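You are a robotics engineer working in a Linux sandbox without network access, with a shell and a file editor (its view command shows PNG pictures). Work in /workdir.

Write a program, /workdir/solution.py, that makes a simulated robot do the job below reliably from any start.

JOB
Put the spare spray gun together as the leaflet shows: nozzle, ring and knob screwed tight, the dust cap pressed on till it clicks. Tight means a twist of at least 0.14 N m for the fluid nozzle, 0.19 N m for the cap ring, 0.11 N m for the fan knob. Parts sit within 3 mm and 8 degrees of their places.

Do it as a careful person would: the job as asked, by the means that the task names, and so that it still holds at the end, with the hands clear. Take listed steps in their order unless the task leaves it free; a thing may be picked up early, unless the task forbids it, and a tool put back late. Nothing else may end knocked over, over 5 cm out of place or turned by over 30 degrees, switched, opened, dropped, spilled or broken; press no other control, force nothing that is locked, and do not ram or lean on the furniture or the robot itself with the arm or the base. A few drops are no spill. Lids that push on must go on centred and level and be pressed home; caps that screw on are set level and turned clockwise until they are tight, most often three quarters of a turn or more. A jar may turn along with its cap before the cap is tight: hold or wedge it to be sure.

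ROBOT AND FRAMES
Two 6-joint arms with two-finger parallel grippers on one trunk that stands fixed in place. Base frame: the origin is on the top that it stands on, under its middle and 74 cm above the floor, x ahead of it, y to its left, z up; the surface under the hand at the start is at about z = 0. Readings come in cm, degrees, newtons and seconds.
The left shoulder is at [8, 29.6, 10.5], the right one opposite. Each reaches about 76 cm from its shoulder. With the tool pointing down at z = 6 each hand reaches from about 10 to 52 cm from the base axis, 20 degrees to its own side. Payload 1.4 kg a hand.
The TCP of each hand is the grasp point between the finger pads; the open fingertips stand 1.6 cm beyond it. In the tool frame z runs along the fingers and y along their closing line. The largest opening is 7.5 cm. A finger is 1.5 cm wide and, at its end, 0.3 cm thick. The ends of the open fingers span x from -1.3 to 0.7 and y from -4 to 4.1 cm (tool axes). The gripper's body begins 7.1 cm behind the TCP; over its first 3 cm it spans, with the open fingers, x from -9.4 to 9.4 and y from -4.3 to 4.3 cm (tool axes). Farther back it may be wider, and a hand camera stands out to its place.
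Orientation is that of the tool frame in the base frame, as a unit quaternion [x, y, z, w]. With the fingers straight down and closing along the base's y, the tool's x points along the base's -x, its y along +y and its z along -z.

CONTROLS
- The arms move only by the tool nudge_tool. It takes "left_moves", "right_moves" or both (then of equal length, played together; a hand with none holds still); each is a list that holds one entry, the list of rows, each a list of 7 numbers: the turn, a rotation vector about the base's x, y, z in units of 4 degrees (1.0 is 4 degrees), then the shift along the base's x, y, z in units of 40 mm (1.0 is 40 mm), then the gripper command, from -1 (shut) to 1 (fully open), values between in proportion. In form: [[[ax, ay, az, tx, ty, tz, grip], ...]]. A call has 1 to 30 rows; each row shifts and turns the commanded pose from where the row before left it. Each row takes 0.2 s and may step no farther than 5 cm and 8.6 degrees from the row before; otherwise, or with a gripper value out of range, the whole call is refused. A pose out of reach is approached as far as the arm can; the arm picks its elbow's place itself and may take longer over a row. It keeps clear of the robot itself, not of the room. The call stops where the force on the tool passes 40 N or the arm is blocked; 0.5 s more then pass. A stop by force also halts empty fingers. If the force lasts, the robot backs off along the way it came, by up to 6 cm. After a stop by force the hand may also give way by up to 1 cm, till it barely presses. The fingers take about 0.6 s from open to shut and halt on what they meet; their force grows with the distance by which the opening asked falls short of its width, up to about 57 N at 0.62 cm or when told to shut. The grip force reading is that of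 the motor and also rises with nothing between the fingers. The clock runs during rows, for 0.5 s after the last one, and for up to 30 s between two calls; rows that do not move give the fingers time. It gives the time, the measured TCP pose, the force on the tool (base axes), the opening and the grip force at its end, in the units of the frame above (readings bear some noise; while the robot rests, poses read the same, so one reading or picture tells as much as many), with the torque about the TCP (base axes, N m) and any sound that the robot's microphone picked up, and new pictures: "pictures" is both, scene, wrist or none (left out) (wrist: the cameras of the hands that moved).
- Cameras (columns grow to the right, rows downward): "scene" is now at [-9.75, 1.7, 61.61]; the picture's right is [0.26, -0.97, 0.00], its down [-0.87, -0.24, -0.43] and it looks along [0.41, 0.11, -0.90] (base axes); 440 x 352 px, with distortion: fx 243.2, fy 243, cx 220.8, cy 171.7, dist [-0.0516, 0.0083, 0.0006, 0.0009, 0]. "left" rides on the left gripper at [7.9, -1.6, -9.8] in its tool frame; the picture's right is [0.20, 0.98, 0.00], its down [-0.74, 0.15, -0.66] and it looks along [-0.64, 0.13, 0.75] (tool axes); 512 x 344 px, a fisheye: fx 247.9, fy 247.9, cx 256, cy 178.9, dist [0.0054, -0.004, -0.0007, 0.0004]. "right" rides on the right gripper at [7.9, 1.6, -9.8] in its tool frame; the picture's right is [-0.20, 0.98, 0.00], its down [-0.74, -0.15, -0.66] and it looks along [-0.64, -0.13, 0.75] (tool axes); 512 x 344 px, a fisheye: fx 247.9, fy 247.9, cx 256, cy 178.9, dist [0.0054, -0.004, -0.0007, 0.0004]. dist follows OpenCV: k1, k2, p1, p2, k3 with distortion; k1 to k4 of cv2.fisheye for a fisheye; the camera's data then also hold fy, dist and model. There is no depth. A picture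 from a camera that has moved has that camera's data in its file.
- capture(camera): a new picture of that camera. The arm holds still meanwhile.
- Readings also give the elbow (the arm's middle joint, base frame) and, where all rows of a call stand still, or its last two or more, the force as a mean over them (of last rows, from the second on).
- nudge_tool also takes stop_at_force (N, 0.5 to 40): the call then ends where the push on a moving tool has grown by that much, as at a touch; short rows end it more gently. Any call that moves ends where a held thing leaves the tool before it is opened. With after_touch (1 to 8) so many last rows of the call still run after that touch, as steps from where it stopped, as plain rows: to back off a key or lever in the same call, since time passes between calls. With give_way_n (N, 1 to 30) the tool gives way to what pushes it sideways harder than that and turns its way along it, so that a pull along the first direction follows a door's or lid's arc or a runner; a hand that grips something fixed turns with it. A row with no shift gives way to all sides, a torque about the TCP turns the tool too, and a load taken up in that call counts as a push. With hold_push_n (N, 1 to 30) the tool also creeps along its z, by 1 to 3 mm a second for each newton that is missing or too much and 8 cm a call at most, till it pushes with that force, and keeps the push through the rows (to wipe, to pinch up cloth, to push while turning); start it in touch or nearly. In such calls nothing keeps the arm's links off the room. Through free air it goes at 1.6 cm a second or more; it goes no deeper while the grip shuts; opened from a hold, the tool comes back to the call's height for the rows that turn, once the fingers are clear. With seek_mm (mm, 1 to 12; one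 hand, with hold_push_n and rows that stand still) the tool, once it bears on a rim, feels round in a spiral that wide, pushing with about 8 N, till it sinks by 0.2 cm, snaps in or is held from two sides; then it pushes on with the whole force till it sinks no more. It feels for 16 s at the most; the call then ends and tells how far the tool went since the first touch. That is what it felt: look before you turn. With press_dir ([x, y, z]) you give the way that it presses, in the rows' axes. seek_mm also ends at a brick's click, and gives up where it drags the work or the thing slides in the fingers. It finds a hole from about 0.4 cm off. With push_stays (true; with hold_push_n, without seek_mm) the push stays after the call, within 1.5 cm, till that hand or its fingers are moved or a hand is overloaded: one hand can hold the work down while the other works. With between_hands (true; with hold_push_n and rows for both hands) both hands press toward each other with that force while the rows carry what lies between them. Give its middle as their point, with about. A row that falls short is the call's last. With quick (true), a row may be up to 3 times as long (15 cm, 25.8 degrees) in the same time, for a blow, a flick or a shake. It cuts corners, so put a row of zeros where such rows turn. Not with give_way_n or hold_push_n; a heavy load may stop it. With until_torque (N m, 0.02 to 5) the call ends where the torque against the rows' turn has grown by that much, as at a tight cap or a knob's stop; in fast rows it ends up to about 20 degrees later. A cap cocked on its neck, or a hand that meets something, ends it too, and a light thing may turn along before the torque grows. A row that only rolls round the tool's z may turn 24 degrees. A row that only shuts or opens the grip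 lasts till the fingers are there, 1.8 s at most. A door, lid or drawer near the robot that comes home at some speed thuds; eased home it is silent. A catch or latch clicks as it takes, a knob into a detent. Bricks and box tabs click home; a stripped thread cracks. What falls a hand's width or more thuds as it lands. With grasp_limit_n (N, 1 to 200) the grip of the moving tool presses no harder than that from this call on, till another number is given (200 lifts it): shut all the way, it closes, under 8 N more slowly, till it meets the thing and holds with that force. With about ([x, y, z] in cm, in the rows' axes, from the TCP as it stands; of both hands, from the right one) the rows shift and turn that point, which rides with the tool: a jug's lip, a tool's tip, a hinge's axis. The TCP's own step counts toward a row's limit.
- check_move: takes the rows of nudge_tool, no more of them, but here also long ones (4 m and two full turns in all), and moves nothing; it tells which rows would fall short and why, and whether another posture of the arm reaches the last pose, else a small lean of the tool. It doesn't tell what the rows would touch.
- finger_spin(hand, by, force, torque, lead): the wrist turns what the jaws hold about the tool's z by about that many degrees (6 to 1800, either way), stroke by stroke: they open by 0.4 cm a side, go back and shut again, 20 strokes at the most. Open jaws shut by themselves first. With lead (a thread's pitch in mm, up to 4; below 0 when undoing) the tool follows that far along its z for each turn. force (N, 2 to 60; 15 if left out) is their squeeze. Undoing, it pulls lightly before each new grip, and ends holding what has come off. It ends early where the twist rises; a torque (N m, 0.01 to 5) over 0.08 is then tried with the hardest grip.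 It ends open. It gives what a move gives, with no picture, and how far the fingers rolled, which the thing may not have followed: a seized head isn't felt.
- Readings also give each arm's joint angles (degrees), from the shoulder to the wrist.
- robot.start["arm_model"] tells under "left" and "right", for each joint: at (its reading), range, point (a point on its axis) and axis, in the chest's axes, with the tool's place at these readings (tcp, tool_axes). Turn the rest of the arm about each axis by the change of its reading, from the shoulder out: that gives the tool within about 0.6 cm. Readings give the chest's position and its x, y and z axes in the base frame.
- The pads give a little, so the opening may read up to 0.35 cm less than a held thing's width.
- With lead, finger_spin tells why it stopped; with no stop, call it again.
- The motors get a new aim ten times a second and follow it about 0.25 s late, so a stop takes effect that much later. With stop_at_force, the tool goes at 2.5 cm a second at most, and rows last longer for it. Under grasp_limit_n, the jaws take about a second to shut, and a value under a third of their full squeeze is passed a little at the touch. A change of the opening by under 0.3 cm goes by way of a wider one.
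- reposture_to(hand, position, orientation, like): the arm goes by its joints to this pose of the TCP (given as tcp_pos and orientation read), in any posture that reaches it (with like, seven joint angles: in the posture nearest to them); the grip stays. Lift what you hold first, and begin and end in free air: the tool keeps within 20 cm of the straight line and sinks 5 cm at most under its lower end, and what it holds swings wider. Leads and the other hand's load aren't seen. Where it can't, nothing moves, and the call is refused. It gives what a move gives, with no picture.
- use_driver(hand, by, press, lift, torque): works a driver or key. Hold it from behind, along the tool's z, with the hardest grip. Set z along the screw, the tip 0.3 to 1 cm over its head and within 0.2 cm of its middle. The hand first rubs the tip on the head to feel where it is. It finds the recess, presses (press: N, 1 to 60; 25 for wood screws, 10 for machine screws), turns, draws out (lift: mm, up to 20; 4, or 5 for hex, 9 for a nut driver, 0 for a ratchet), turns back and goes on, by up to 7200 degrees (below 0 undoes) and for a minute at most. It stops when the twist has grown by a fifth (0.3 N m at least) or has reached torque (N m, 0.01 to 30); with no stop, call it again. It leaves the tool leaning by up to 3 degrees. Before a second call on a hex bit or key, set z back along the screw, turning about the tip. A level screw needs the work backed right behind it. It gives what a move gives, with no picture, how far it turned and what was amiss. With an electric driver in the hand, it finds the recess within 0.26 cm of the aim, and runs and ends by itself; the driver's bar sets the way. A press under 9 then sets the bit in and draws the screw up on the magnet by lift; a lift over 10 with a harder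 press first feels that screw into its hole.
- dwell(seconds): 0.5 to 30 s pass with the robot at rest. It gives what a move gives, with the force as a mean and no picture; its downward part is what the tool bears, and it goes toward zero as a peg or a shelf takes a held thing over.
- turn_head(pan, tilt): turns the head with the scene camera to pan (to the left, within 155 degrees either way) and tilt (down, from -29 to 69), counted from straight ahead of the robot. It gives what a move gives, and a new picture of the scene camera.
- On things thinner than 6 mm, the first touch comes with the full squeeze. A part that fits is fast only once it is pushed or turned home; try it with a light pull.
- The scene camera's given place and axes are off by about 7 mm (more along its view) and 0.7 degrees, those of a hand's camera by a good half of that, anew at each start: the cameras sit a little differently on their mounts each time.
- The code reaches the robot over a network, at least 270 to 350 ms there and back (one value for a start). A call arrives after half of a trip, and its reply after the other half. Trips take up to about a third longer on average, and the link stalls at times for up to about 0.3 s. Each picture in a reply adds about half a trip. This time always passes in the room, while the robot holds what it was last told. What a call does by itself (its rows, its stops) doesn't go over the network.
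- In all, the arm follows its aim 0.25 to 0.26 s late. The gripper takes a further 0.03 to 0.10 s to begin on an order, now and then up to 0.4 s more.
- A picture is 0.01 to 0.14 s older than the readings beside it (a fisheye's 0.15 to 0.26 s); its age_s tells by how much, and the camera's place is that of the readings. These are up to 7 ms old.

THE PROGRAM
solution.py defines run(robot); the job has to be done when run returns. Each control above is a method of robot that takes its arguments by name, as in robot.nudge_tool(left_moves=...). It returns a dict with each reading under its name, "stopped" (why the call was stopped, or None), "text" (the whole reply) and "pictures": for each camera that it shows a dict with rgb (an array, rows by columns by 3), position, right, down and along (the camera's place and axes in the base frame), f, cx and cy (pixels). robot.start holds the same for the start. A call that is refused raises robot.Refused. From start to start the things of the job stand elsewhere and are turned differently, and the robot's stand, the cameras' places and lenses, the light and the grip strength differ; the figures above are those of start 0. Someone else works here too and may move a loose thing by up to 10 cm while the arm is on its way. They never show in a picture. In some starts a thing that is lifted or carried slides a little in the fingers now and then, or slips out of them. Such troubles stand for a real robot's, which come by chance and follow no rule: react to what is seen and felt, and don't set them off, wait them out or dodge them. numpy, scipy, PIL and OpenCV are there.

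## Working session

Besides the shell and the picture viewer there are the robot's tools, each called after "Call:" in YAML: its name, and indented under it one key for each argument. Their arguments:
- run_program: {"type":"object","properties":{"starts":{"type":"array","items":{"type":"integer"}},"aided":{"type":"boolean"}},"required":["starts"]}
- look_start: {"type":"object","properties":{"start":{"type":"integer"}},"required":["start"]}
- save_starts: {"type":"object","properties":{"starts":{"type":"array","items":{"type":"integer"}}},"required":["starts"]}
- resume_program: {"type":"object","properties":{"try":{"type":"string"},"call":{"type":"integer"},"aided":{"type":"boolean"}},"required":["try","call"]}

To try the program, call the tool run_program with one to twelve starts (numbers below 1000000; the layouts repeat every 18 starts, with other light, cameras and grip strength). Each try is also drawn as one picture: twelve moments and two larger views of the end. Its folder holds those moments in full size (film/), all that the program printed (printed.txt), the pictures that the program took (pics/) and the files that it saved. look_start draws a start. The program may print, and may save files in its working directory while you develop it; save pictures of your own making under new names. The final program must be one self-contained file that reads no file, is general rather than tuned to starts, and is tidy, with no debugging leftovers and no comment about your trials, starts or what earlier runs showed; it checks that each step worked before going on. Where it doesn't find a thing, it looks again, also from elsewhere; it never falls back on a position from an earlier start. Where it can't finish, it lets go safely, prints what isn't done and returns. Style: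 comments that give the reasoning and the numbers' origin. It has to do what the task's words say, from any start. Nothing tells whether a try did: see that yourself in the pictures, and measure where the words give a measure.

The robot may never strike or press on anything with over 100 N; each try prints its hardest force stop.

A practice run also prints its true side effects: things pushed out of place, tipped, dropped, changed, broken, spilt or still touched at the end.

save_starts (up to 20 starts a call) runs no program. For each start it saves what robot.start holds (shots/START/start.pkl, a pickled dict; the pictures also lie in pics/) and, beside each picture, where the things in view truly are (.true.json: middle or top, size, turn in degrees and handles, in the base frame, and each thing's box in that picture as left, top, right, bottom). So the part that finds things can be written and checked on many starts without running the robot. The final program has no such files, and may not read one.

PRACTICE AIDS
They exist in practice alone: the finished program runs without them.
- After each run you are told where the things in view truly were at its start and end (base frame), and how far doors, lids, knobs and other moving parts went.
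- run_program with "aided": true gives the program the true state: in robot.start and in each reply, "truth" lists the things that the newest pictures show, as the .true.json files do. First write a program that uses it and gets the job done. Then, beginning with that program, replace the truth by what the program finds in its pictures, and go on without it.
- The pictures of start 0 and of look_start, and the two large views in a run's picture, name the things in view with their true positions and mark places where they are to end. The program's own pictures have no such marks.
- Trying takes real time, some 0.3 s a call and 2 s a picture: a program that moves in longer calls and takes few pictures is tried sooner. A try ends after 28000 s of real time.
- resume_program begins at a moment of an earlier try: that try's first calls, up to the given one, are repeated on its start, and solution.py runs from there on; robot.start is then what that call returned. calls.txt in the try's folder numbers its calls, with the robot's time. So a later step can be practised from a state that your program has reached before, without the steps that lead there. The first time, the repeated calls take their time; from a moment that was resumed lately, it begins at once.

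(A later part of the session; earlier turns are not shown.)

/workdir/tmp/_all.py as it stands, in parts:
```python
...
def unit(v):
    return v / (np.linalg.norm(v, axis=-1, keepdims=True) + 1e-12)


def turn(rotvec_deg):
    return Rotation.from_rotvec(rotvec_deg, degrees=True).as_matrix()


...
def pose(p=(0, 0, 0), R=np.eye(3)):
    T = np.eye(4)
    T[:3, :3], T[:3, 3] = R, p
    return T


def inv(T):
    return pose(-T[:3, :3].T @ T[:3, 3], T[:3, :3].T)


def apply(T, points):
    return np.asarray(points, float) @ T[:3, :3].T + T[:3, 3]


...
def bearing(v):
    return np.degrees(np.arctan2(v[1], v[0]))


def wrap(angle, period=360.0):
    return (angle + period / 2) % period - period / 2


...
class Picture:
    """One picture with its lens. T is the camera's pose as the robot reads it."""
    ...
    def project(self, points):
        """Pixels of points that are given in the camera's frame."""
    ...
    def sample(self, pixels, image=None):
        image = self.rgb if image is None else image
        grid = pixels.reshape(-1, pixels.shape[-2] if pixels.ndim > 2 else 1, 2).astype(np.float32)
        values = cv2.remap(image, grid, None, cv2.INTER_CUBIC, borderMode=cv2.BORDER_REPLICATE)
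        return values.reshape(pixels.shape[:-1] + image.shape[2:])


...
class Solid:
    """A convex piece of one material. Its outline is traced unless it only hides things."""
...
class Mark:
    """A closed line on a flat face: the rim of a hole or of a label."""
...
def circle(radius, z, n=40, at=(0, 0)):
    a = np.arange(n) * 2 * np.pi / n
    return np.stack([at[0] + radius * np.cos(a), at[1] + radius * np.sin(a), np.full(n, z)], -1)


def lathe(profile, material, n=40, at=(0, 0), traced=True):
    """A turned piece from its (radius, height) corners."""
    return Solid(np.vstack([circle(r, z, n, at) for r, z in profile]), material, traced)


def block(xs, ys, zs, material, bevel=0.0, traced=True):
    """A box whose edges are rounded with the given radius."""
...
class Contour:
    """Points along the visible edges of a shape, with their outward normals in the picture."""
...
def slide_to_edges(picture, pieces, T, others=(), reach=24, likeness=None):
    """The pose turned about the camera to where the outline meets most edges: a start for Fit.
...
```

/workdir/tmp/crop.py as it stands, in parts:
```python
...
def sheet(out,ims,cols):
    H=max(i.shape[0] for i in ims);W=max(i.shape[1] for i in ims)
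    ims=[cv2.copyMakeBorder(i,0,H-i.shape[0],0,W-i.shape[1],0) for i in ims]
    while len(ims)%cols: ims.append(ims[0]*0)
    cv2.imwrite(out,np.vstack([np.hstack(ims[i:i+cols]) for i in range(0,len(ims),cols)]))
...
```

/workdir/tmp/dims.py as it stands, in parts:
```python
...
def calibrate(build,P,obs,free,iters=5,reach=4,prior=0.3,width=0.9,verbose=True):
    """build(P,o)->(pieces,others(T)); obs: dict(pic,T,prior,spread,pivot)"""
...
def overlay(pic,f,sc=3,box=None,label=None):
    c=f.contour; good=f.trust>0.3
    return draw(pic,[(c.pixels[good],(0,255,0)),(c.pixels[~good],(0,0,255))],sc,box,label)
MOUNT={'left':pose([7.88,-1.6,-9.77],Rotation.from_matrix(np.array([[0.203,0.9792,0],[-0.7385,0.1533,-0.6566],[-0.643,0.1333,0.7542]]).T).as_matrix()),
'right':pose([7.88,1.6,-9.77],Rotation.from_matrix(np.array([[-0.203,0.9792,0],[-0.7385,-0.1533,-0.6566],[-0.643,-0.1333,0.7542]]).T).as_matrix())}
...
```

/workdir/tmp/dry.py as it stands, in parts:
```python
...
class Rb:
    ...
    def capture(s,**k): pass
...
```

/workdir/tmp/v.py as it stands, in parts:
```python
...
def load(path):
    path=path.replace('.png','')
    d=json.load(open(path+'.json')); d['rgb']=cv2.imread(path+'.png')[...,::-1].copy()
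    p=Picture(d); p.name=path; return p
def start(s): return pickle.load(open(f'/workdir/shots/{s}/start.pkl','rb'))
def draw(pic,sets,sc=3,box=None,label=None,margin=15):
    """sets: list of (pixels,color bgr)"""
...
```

View /workdir/tmp/a.png

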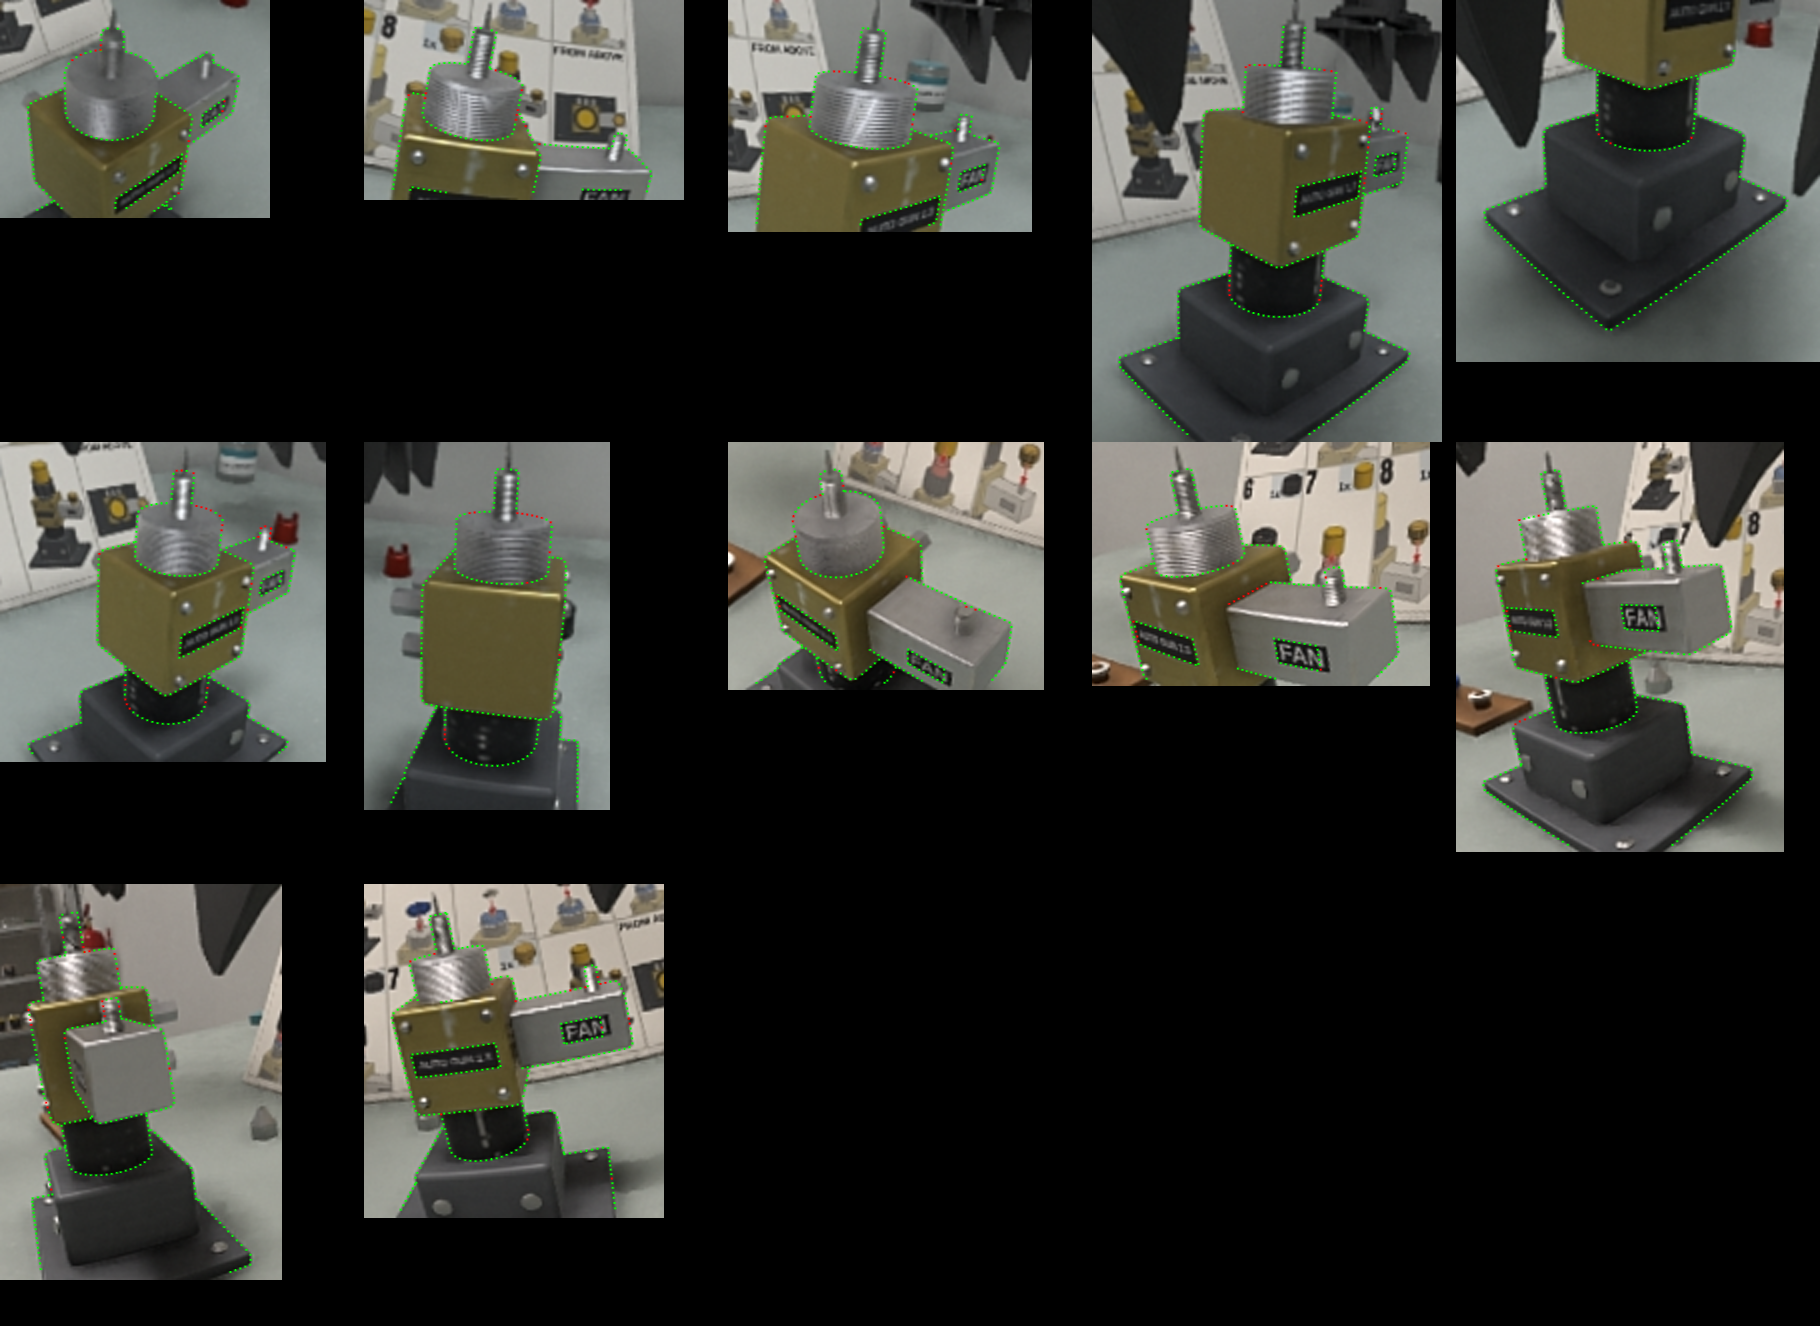

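```bash
cd /workdir
cat > tmp/t8.py <<'E'
from dims import *
def truth(s,cam='scene'): return {t['name']:t for t in json.load(open(f'/workdir/shots/{s}/pics/000_{cam}.true.json'))['things']}
LP=dict(w=21,y0=-9.65,z0=0.1,y1=2.5,z1=26.5)
def build(P,o=None):
    g=type('g',(),P)
    return [Solid([(s*g.w,y+t,z) for s in (1,-1) for y,z in ((g.y0,g.z0),(g.y1,g.z1)) for t in (0,.3)],'paper')],()
obs=[]
for s in (2,3,7,8,10,11,15,17,1,12):
    d=start(s); pic=Picture(d['pictures']['scene']); t=truth(s)['leaflet']
    T=inv(pic.T)@pose([*t['centre'][:2],0],turn(Z*t['yaw']))
    obs.append(dict(pic=pic,prior=T,T=T,spread=[.6,.6,.6,.6,.6,.6],pivot=inv(T)[:3,3]))
ims=[draw(o['pic'],[(Contour(o['pic'],build(LP)[0],o['T']).pixels,(0,0,255))],2) for o in obs[:4]]
P=calibrate(build,LP,obs,['y1','y0','w'],iters=12,reach=8,prior=2,verbose=False)
sheet('a.png',ims+[overlay(o['pic'],o['fit'],2) for o in obs[:4]],4)
E
cd tmp; python3 t8.py
```

```text
y1=5.500(0.374), y0=-7.061(0.291), w=21.322(0.069)
```

View /workdir/tmp/a.png

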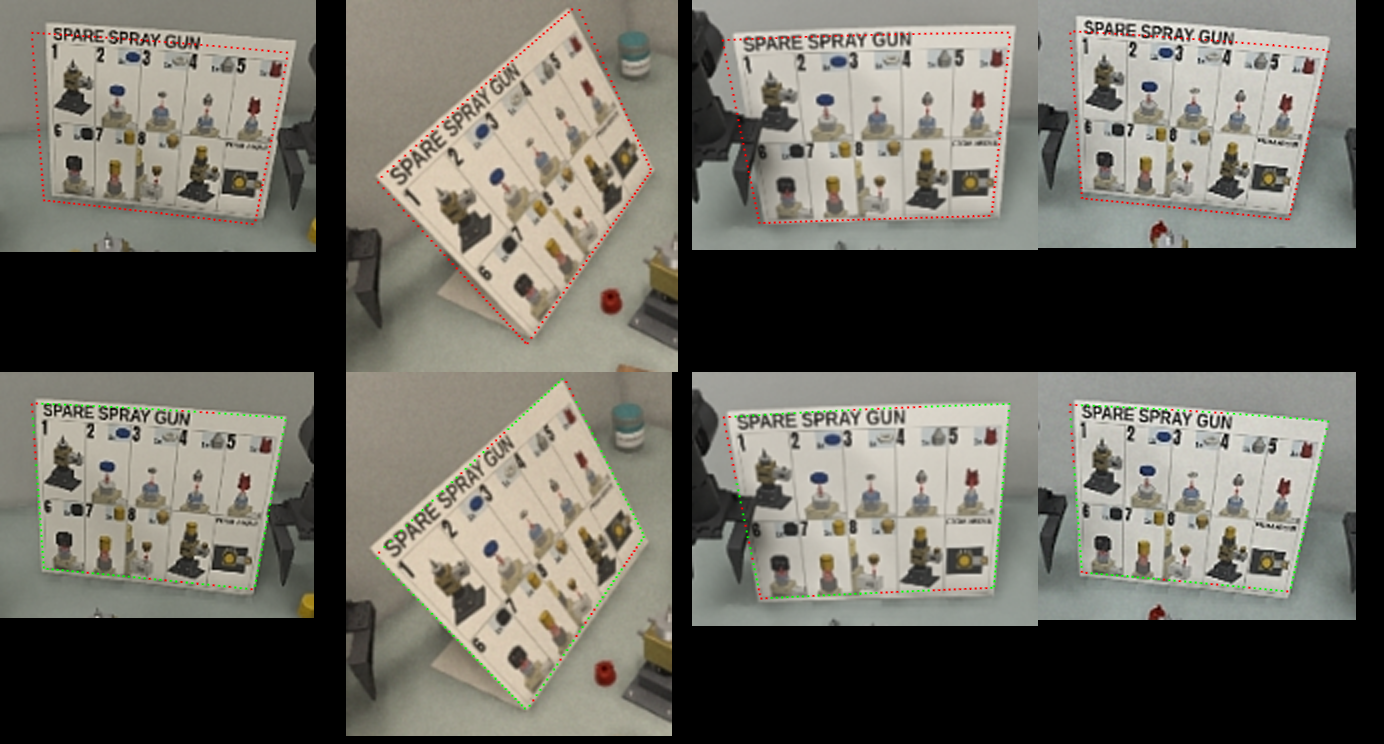

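```bash
cd /workdir/tmp; cat >> dims.py <<'E'
def truth(s,cam='scene'): return {t['name']:t for t in json.load(open(f'/workdir/shots/{s}/pics/000_{cam}.true.json'))['things']}
E
cat > t9.py <<'E'
from dims import *
from scipy.optimize import minimize
# face coordinates: u across (cm), v up the slope (cm); lean 30 deg
U,V=np.meshgrid(np.arange(-23,23,.25)+.125,np.arange(33,-2,-.25)-.125)
F=np.stack([U,-9.65+V*0.5,V*0.866],-1)
def rect(pic,T,w): return pic.sample(pic.project(apply(inv(pic.T@pose(R=turn(w[:3]))@pose([0,0,w[3]]))@T,F)))
items=[]
for s in (2,7,8,15,17,3,10):
    d=start(s); pic=Picture(d['pictures']['scene']); t=truth(s)['leaflet']
    items.append([pic,pose([*t['centre'][:2],0],turn(Z*t['yaw'])),np.zeros(4)])
g=lambda im:(lambda a:(a-a.mean())/a.std())(cv2.GaussianBlur(im.mean(-1),(0,0),2)[12:-12,12:-12])
for it in range(3):
    ref=np.mean([g(rect(*i)) for i in items],0)
    for i in items: i[2]=minimize(lambda w:-(g(rect(i[0],i[1],w))*ref).mean()+1e-4*w@w,i[2],method='Powell',options=dict(xtol=.02,ftol=1e-4)).x
    m=np.mean([i[2] for i in items],0)
    for i in items: i[2]=i[2]-m
print([i[2] for i in items])
R=np.median([rect(*i)/np.percentile(rect(*i)[12:-12,12:-12].reshape(-1,3),85,axis=0) for i in items],0)
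cv2.imwrite('a.png',cv2.resize(np.clip(R*220,0,255).astype(np.uint8)[...,::-1],None,fx=4,fy=4))
m=R.mean(-1)[12:-8,8:-8]; m=cv2.resize(m,(42,20),interpolation=cv2.INTER_AREA)
for row in m: print('"'+''.join('#' if v<.6 else '+' if v<.84 else '.' for v in row)+'",')
E
python3 t9.py
```

```text
[array([-0.29, -0.4 , -0.06,  0.05]), array([ 0.67, -0.19, -0.18,  0.84]), array([-0.39,  0.67, -0.44,  0.58]), array([-0.57,  0.07,  0.34, -0.42]), array([-0.2 , -0.18,  0.23,  0.58]), array([ 0.23, -0.37, -0.05, -1.24]), array([ 0.55,  0.41,  0.17, -0.4 ])]
"+.++++#++++.++#++.#+++++.#+...............",
"+.+.......+.+.....+...+.+.+.......+.......",
"+.+.......#....##+#....+++#....+++#....+#+",
"+....+....+.............................+.",
"+...+##...................................",
"+...#####+...++......................+....",
"+...###++...+##......+.......#+......##...",
"+..#####.....+.......++..............++...",
"#.+#####+...++++....+##.....+++......#+...",
"+..........++++++..++#+++...+##+....+#++..",
"+.+....+++++.+++++++++++++...+....++++++++",
"+.#...+##++...+##+#...+##+...+............",
"+...........................+#+...........",
"+.................+.........###.+.++++++..",
"+...###.....+++...#..++.....#####+######+.",
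"+...###+....+##...#+.++.....###++.#######+",
"+...+##......#+...++.+.....+####..######+.",
"+..++#++....###...+++++...+######.........",
"+..+##++++..+##+.+#++++......+++..........",
"++++++++++++++++++++++++++++++++++++++++++",
```

View /workdir/tmp/a.png

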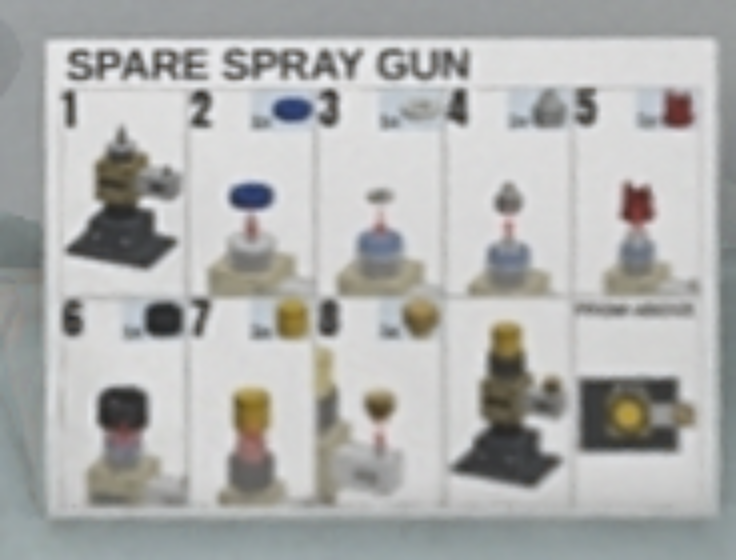

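```bash
cd /workdir/tmp; sed -i 's/m=R.mean(-1)\[12:-8,8:-8\]/m=R.mean(-1)[10:130,12:180]/' t9.py; python3 t9.py | tail -20 > leaf.txt; cd ..; cat > src/c_shapes.py <<'E'


# ---------------------------------------------------------------- the hand

def fingers(gap):
    """The two blades in the tool's frame; sizes are from their outlines in the hand cameras."""
    pieces = []
    for side in (1, -1):
        def section(z, front, back, inner, outer, back_outer):
            return [(x, side * (gap / 2 + y), z)
                    for x, y in ((front, inner), (front, outer), (back, inner), (back, back_outer))]
        tip = section(1.6, 0.4, -0.62, 0.03, 0.16, 0.16) + section(1.3, 0.7, -0.84, 0.03, 0.2, 0.17)
        bend = section(-1.17, 0.7, -2.66, 0.0, 0.62, 0.3)
        root = section(-4.3, 0.7, -4.96, 0.15, 1.84, 0.6)
        pieces += [Solid(tip + bend, "finger"), Solid(bend + root, "finger")]
    return pieces + [block((-9.4, 1), (-7, 7), (-10, -3.8), "finger", traced=False)]


def hand_balls(gap, camera):
    """Balls (x, y, z, radius) that cover the blades, the slides, the motor and the camera on its rod."""
    blade = [(0.2, 0.1, 1.3, 0.3), (-0.5, 0.1, 1.2, 0.3), (0.2, 0.2, 0, 0.45), (-1.3, 0.2, 0, 0.45),
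             (0.1, 0.4, -1.5, 0.6), (-2.3, 0.3, -1.5, 0.6), (0, 0.8, -3, 0.8), (-3.3, 0.6, -3, 0.8),
             (-0.2, 1.2, -5, 1.2), (-2.6, 1.2, -5, 1.2), (-5, 1, -5, 1.2),
             (-0.4, 1.2, -7, 1.4), (-3, 1.2, -7, 1.4), (-5.8, 1.2, -7, 1.4), (-8.6, 0.8, -7, 1.3)]
    balls = [(x, side * (gap / 2 + y), z, r) for x, y, z, r in blade for side in (1, -1)]
    balls += [(x, y, -8.6, 1.9) for x in (-8, -5.5, -3, -0.6) for y in (-2.7, 0, 2.7)]
    balls += [(-4.4, 0, z, 3.3) for z in (-12, -15, -18)] + [(-8.4, 0, -11, 1.8)]
    balls += [(x, camera[1], -11.5, 0.9) for x in (1, 3, 5, 7)]
    return np.array(balls + [(*(camera + (1.0, 0, -1.1)), 2.3)])


# ---------------------------------------------------------------- the gun and the leaflet

# The gun's frame: z up its axis from the table, x away from the labels, the FAN arm along -y.
# All sizes were measured by fitting these shapes to hand-camera pictures from many sides.
HEAD_TOP, POST_TOP, NEEDLE_TOP = 15.2, 17.2, 18.3
STUD, ARM_TOP, STUD_TOP = vec(0, -6.7, 0), 12.0, 13.2


def label(x, ys, zs):
    return Mark([(x, ys[0], zs[0]), (x, ys[1], zs[0]), (x, ys[1], zs[1]), (x, ys[0], zs[1])], -X, "label")


GUN = [block((-4.5, 4.5), (-6, 6), (0, 0.6), "iron", 0.08),
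       block((-3.2, 3.2), (-3.42, 3.42), (0, 4.75), "iron", 0.45),
       lathe([(2.1, 4.7), (2.1, 7.8)], "black"),
       block((-2.61, 2.61), (-2.61, 2.61), (7.8, 13.2), "brass", 0.33),
       lathe([(1.89, 13.2), (1.89, HEAD_TOP)], "steel"),
       lathe([(0.45, HEAD_TOP), (0.45, POST_TOP)], "steel", 16),
       lathe([(0.1, POST_TOP), (0.1, NEEDLE_TOP)], "steel", 8, traced=False),
       block((-1.41, 1.41), (-8.01, -2.3), (9.2, ARM_TOP), "steel", 0.25),
       lathe([(0.29, ARM_TOP), (0.29, STUD_TOP)], "steel", 12, at=STUD),
       block((2.6, 4.2), (-1.9, 1.9), (9, 12.5), "pipes", traced=False),
       label(-2.63, (-2, 2), (9.9, 11.1))]

# The leaflet's frame: x along its lower edge, y toward its back. The sheet is 42 x 30 cm and leans
# by 30 degrees on a foot. Its print, from dark (#) to blank (.), is what the search looks for.
LEAFLET = Solid([(x, y, z) for x in (-21, 21) for y, z in ((-9.65, 0), (5.5, 26.5), (6, 26.5), (9.65, 0))], "paper")
LEAFLET_PRINT = (
E
sed 's/^/    /' tmp/leaf.txt >> src/c_shapes.py; echo ")" >> src/c_shapes.py
cat > src/e_kin.py <<'E'


# ---------------------------------------------------------------- kinematics

def hand_axes(heading, pitch):
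    """The tool's axes when it leans forward by pitch from straight down, facing that heading."""
    return turn(Z * heading) @ turn(Y * (180 - pitch))


class Chain:
    """One arm's six joints (degrees), for many postures at once."""

    JOINTS = [0, 1, 3, 4, 5, 6]     # the third entry of the robot's lists is no joint

    def __init__(self, start, side):
        model = start["arm_model"][side]
        chest = pose(start["chest position"], np.array(start["chest axes"], float).T)
        self.at = np.array(model["at"], float)[self.JOINTS]
        self.low, self.high = np.array(model["range"], float)[self.JOINTS].T
        self.points = apply(chest, model["point"])[self.JOINTS]
        self.axes = unit(np.array(model["axis"], float)[self.JOINTS] @ chest[:3, :3].T)
        u, _, v = np.linalg.svd(np.array(model["tool_axes"], float).T)
        self.tool = chest @ pose(model["tcp"], u @ v)
        self.base = self.points[0] * (1, 1, 0)
        self.cross = np.cross(np.eye(3)[None], self.axes[:, None])

    def forward(self, q):
        """Tool poses, and each joint's point and axis."""
        a = np.radians(np.atleast_2d(q) - self.at)[..., None, None]
        turns = np.eye(3) + np.sin(a) * self.cross + (1 - np.cos(a)) * (self.cross @ self.cross)
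        R, t = np.tile(np.eye(3), (len(a), 1, 1)), np.zeros((len(a), 3))
        points, axes = [], []
        for i, (point, axis) in enumerate(zip(self.points, self.axes)):
            points.append(R @ point + t)
            axes.append(R @ axis)
            R = R @ turns[:, i]
            t = points[-1] - R @ point
        T = np.tile(np.eye(4), (len(a), 1, 1))
        T[:, :3, :3], T[:, :3, 3] = R, t
        return T @ self.tool, np.stack(points, 1), np.stack(axes, 1)

    def jacobian(self, q):
        """The tool's shift (cm) and turn (degrees) for a degree of each joint."""
        T, points, axes = self.forward(q)
        return T, np.concatenate([np.radians(np.cross(axes, T[:, None, :3, 3] - points)), axes], 2).transpose(0, 2, 1)

    def inverse(self, poses, seed=None):
        """Postures for these tool poses, and how many degrees each keeps from the joints' ends (-99: none)."""
        poses = np.asarray(poses).reshape(-1, 4, 4)
        if seed is None:
            q = np.tile(vec(0, 25, 80, 60, 90, 0), (len(poses), 1))
            wrist = poses[:, :3] @ vec(-4.4, 0, -16.5, 1)
            out = bearing((wrist - self.base).T)
            q[:, 0] = self.at[0] + self.axes[0, 2] * (out - bearing(self.points[4] - self.base))
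            q[:, 5] = np.sign(self.axes[5] @ self.tool[:3, 2]) * wrap(out + 90 - bearing(poses[:, :2, 1].T))
        else:
            q = np.broadcast_to(seed, (len(poses), 6)).astype(float)
        weight = vec(1, 1, 1, 0.3, 0.3, 0.3)
        for _ in range(25):
            T, J = self.jacobian(q)
            turns = Rotation.from_matrix(poses[:, :3, :3] @ T[:, :3, :3].transpose(0, 2, 1)).as_rotvec(degrees=True)
            error = np.hstack([poses[:, :3, 3] - T[:, :3, 3], turns]) * weight
            if np.abs(error).max() < 1e-3:
                break
            J = J * weight[:, None]
            Jt = J.transpose(0, 2, 1)
            step = np.linalg.solve(Jt @ J + 1e-4 * np.eye(6), Jt @ error[..., None])[..., 0]
            q = q + step * np.minimum(1, 25 / (np.abs(step).max(1, keepdims=True) + 1e-9))
        room = np.minimum(q - self.low, self.high - q).min(1)
        return q, np.where(np.abs(error).max(1) < 0.02, room, -99)

    def links(self, q):
        """The base, upper arm, forearm and wrist as rods: (one end, other end, radius)."""
        _, p, axes = self.forward(q)
        foot = np.broadcast_to(self.base, p[:, 0].shape)
        return [(foot, p[:, 1], 5.0), (p[:, 1], p[:, 2], 4.6), (p[:, 2], p[:, 3], 5.0),
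                (p[:, 4] - 4 * axes[:, 4] * np.sign(((p[:, 4] - p[:, 5]) * axes[:, 4]).sum(1))[:, None], p[:, 4], 4.0)]


def rod_distance(points, a, b):
    """Distance of points (postures x points x 3) from rods (postures x 3)."""
    d, ab = points - a[:, None], (b - a)[:, None]
    t = np.clip((d * ab).sum(-1) / (ab * ab).sum(-1), 0, 1)
    return np.linalg.norm(d - t[..., None] * ab, axis=-1)
E
cat > src/g_find.py <<'E'


# ---------------------------------------------------------------- finding things

def on_table(x, y, heading):
    return pose((x, y, 0), turn(Z * heading))


def onto_plane(picture, camera, pixels, z):
    """Where the rays of these pixels meet the level plane at height z."""
    rays = picture.rays(pixels) @ camera[:3, :3].T
    return camera[:3, 3] + rays * ((z - camera[2, 3]) / np.minimum(rays[..., 2], -1e-3))[..., None]


def brass_likeness(picture):
    r, g, b = np.moveaxis(cv2.GaussianBlur(picture.rgb, (0, 0), 0.8), -1, 0)
    warm = (r + g) / 2
    return np.clip(((warm - b) / (warm + 10) - 0.22) / 0.15, 0, 1) * (g > 0.65 * r)


def placed_points(points, places):
    """Points of a thing, for many places (x, y, heading) on the table."""
    c, s = (f(np.radians(places[:, 2:])) for f in (np.cos, np.sin))
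    x, y, z = points.T
    return np.stack([places[:, :1] + c * x - s * y, places[:, 1:2] + s * x + c * y, np.tile(z, (len(places), 1))], -1)


def grid(*ranges):
    return np.stack(np.meshgrid(*[np.arange(*r) for r in ranges], indexing="ij"), -1).reshape(-1, len(ranges))


def find_leaflet(picture, camera, hidden):
    """The leaflet's pose and how well its print correlates there. hidden marks the robot's pixels."""
    shade = np.array([["#+.".index(c) for c in row] for row in LEAFLET_PRINT], np.float32)
    row, column = np.indices(shade.shape)
    up = 30.4 - 1.5 * (row + 0.5)
    face = np.stack([column - 20.5, -9.65 + 0.5 * up, 0.866 * up], -1)
    view = inv(camera)

    def scores(places, blur, stride):
        grey = cv2.GaussianBlur(picture.rgb.mean(-1), (0, 0), blur)
        model = cv2.GaussianBlur(shade, (0, 0), blur / 3)[::stride, ::2].ravel()
        pixels = picture.project(apply(view, placed_points(face[::stride, ::2].reshape(-1, 3), places)))
        u, v = np.moveaxis(np.clip(np.rint(pixels), 0, picture.size - 1).astype(int), -1, 0)
        seen = picture.inside(pixels, 0) & ~hidden[v, u]
        n = seen.sum(1, keepdims=True) + 1e-6
        a, b = ((w - (w * seen).sum(1, keepdims=True) / n) * seen for w in (grey[v, u], model))
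        return (a * b).sum(1) / np.sqrt((a * a).sum(1) * (b * b).sum(1) + 1e-6) * (n[:, 0] / len(model)) ** 0.3

    places = grid((30, 80, 2.0), (-50, 60, 2.0), (-150, -20, 6.0))
    coarse = np.concatenate([scores(chunk, 3.5, 2) for chunk in np.array_split(places, 20)])
    best = (-1, None)
    for place in places[np.argsort(-coarse)[:8]]:
        for step, blur in ((1, 2.2), (0.5, 1.2), (0.25, 1.2)):
            near = place + grid((-2, 3), (-2, 3), (-2, 3)) * vec(1, 1, 2) * step
            score = scores(near, blur, 1)
            place = near[score.argmax()]
        best = max(best, (score.max(), place), key=lambda found: found[0])
    return on_table(*best[1]), best[0]


def find_gun(picture, camera, hidden):
    """The gun's pose and the support of its outline: it is sought under each patch of brass colour."""
    brass = brass_likeness(picture) * ~hidden
    count, _, stats, middles = cv2.connectedComponentsWithStats((brass > 0.5).astype(np.uint8))
    grey = picture.rgb.mean(-1)
    likeness = {"brass": brass, "iron": np.clip(2.2 - 2.2 * grey / np.median(grey), 0, 1)}
    view, best = inv(camera), (None, 0.0)
    for i in np.argsort(-stats[1:, cv2.CC_STAT_AREA])[:4] + 1:
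        spot = onto_plane(picture, camera, middles[i], 10.5)
        for heading in range(-90, 121, 15):
            prior = view @ on_table(*spot[:2], heading)
            start = slide_to_edges(picture, GUN, prior, reach=5, likeness=likeness)
            fit = Fit(picture, GUN, prior, (2, 2, 0.8, 0.7, 0.7, 10), start=start, reach=4)
            brass_edge = fit.contour.materials == "brass"
            inside = picture.sample(fit.contour.pixels - 2 * fit.contour.normals, brass)[brass_edge]
            score = fit.support * (0.5 + 0.5 * min(1, 2 * inside.sum() / max(len(inside), 1)))
            if score > best[1]:
                T = camera @ fit.T
                best = on_table(T[0, 3], T[1, 3], bearing(T[:, 0])), score
    return best
E
cat > tmp/t10.py <<'E'
from dims import *
import time
ims=[]
def hidden_by(pic,cam,d):
    m=np.zeros(pic.rgb.shape[:2],np.uint8)
    for h in ('left','right'):
        c=Chain(d,h); q=np.array(d[h+'_joint angles'])[c.JOINTS]; T=c.forward(q)[0][0]
        B=hand_balls(7.5,MOUNT[h][:3,3]); B=np.c_[apply(T,B[:,:3]),B[:,3]]
        for a,b,r in c.links(q): B=np.vstack([B,np.c_[np.linspace(a[0],b[0],10),np.full(10,r)]])
        P=apply(inv(cam),B[:,:3]); px=pic.project(P)
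        for (u,v),r in zip(px,(B[:,3]+.7)*pic.f[0]/P[:,2]): cv2.circle(m,(int(u),int(v)),int(r),1,-1)
    return m>0
for s in range(18):
    d=start(s); pic=Picture(d['pictures']['scene']); t=truth(s)['leaflet']; hid=hidden_by(pic,pic.T,d)
    t0=time.time(); L,sc=find_leaflet(pic,pic.T,hid); t1=time.time()
    px=pic.project(apply(inv(pic.T)@L,LEAFLET.points)); m=hid.astype(np.uint8); cv2.fillConvexPoly(m,cv2.convexHull(px.astype(np.int32)),1)
    G,gs=find_gun(pic,pic.T,m>0)
    print(s,'leaflet',round(sc,2),L[:2,3]-t['centre'][:2],round(bearing(L[:,0])-t['yaw'],1),'gun',G[:2,3],round(bearing(G[:,0]),1),round(gs,2),round(t1-t0,1),round(time.time()-t1,1))
    ims.append(draw(pic,[(Contour(pic,GUN,inv(pic.T)@G,spacing=1.5).pixels,(0,0,255))],3,margin=8))
    if s in (0,17): big=pic.rgb[...,::-1].copy(); big[hid]*=.6; ims.append(cv2.resize(big.astype(np.uint8),None,fx=.5,fy=.5))
sheet('a.png',ims,7)
E
cd tmp; python3 t10.py
```

```text
0 leaflet 0.57 [-1.6 -0.7] 2.5 gun [29.88 18.23] -0.3 0.92 0.7 1.5
1 leaflet 0.84 [ 0.  -0.6] 0.5 gun [31.65  8.71] 0.3 0.67 0.7 1.5
2 leaflet 0.92 [ 0.55 -1.65] 0.0 gun [31.17  2.61] -0.6 0.96 0.7 1.4
3 leaflet 0.89 [-0.35 -1.2 ] 0.5 gun [ 30.35 -15.04] 45.0 0.94 0.7 1.6
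4 leaflet 0.9 [-1.  -0.2] 0.0 gun [30.85  3.84] 0.6 0.91 0.8 1.2
5 leaflet 0.71 [1.8  0.45] -2.5 gun [31.26 19.65] -0.5 0.89 0.8 1.6
6 leaflet 0.81 [0.75 0.05] -1.0 gun [30.93 19.04] -0.0 0.94 0.8 1.6
7 leaflet 0.81 [-0.85 -1.3 ] 0.0 gun [24.75  3.09] -0.5 0.69 0.7 1.5
8 leaflet 0.87 [ 1.05 -0.4 ] -1.5 gun [26.17  4.  ] -0.0 0.7 0.7 1.5
9 leaflet 0.77 [-0.45 -0.05] 0.0 gun [25.21  4.08] -0.2 0.88 0.6 1.5
10 leaflet 0.9 [-0.4  -0.15] 0.5 gun [ 29.78 -14.13] 45.6 0.87 0.6 1.5
11 leaflet 0.83 [1.25 0.1 ] -2.0 gun [25.99  4.35] -0.2 0.76 0.8 1.3
12 leaflet 0.89 [-0.3   1.35] -1.0 gun [29.85 15.38] 2.6 0.81 0.8 1.7
13 leaflet 0.79 [ 0.85 -0.4 ] -2.0 gun [31.6  9. ] -0.2 0.7 0.9 1.7
14 leaflet 0.69 [-0.5  -0.45] -2.0 gun [25.07 13.8 ] 0.1 0.52 0.8 1.6
15 leaflet 0.92 [ 1.15 -0.6 ] 0.0 gun [26.91  3.45] -0.1 0.87 0.8 1.7
16 leaflet 0.64 [ 0.65 -0.9 ] -1.0 gun [30.09 18.15] -0.9 0.95 0.8 1.6
17 leaflet 0.91 [ 1.2 -0.7] -0.5 gun [ 37.54 -22.15] 45.4 0.78 0.8 1.6
```

View /workdir/tmp/a.png

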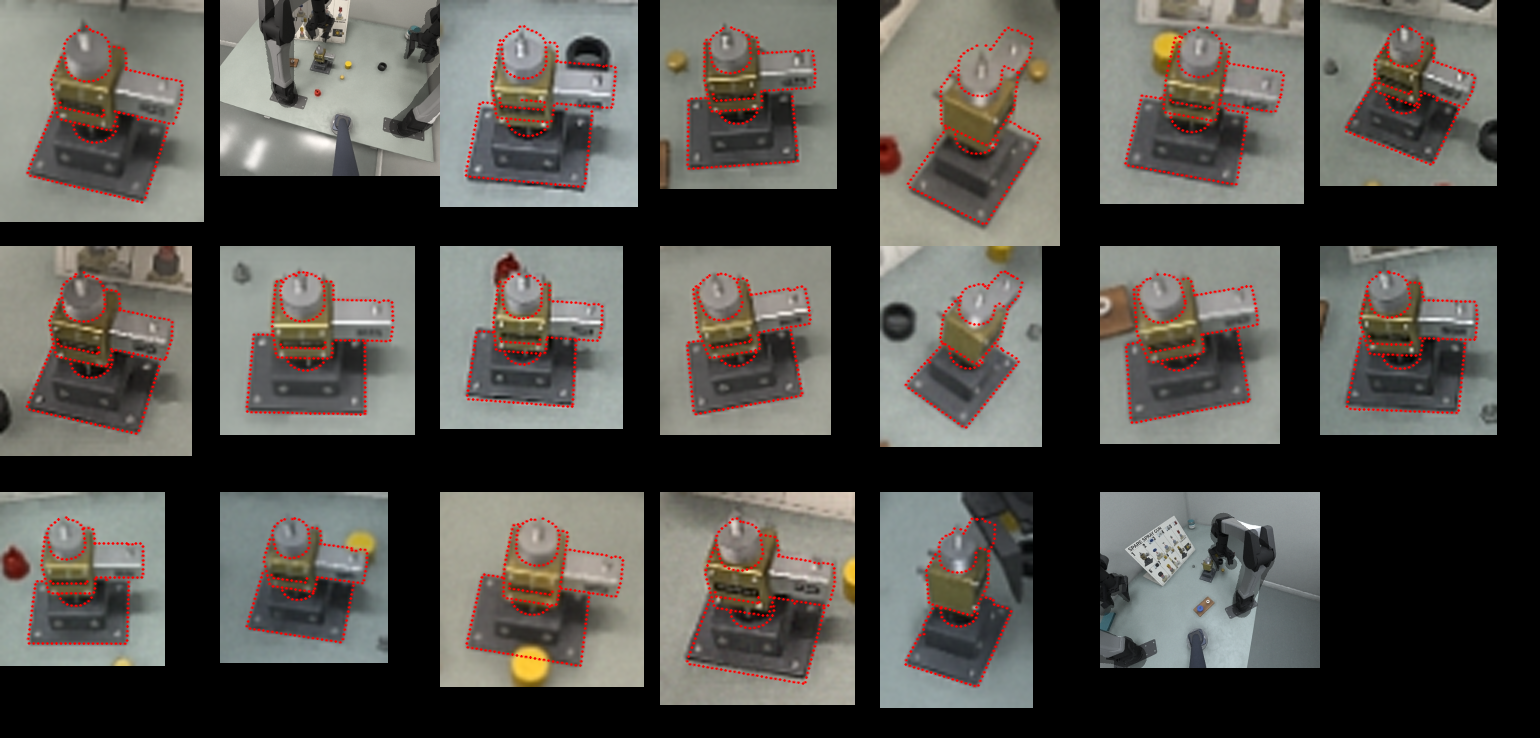

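```bash
cd /workdir; ls; ls src tmp runs; wc -l src/*.py
```

```text
pics
runs
shots
solution.py
src
start0
tmp
runs:
002_start1
003_start7
004_start7
005_start7
006_start7

src:
a_geom.py
b_fit.py
c_shapes.py
e_kin.py
g_find.py

tmp:
_all.py
a.png
b.png
ba.py
base.py
cam.py
crop.py
dims.py
dry.py
g1.pkl
kin.py
leaf.txt
m0.png
m1.png
mo.py
mont.py
o.txt
t1.py
t10.py
t2.py
t3.py
t4.py
t5.py
t6.py
t6b.py
t7.py
t8.py
t9.py
v.py
  193 src/a_geom.py
  154 src/b_fit.py
   80 src/c_shapes.py
   84 src/e_kin.py
   81 src/g_find.py
  592 total
```

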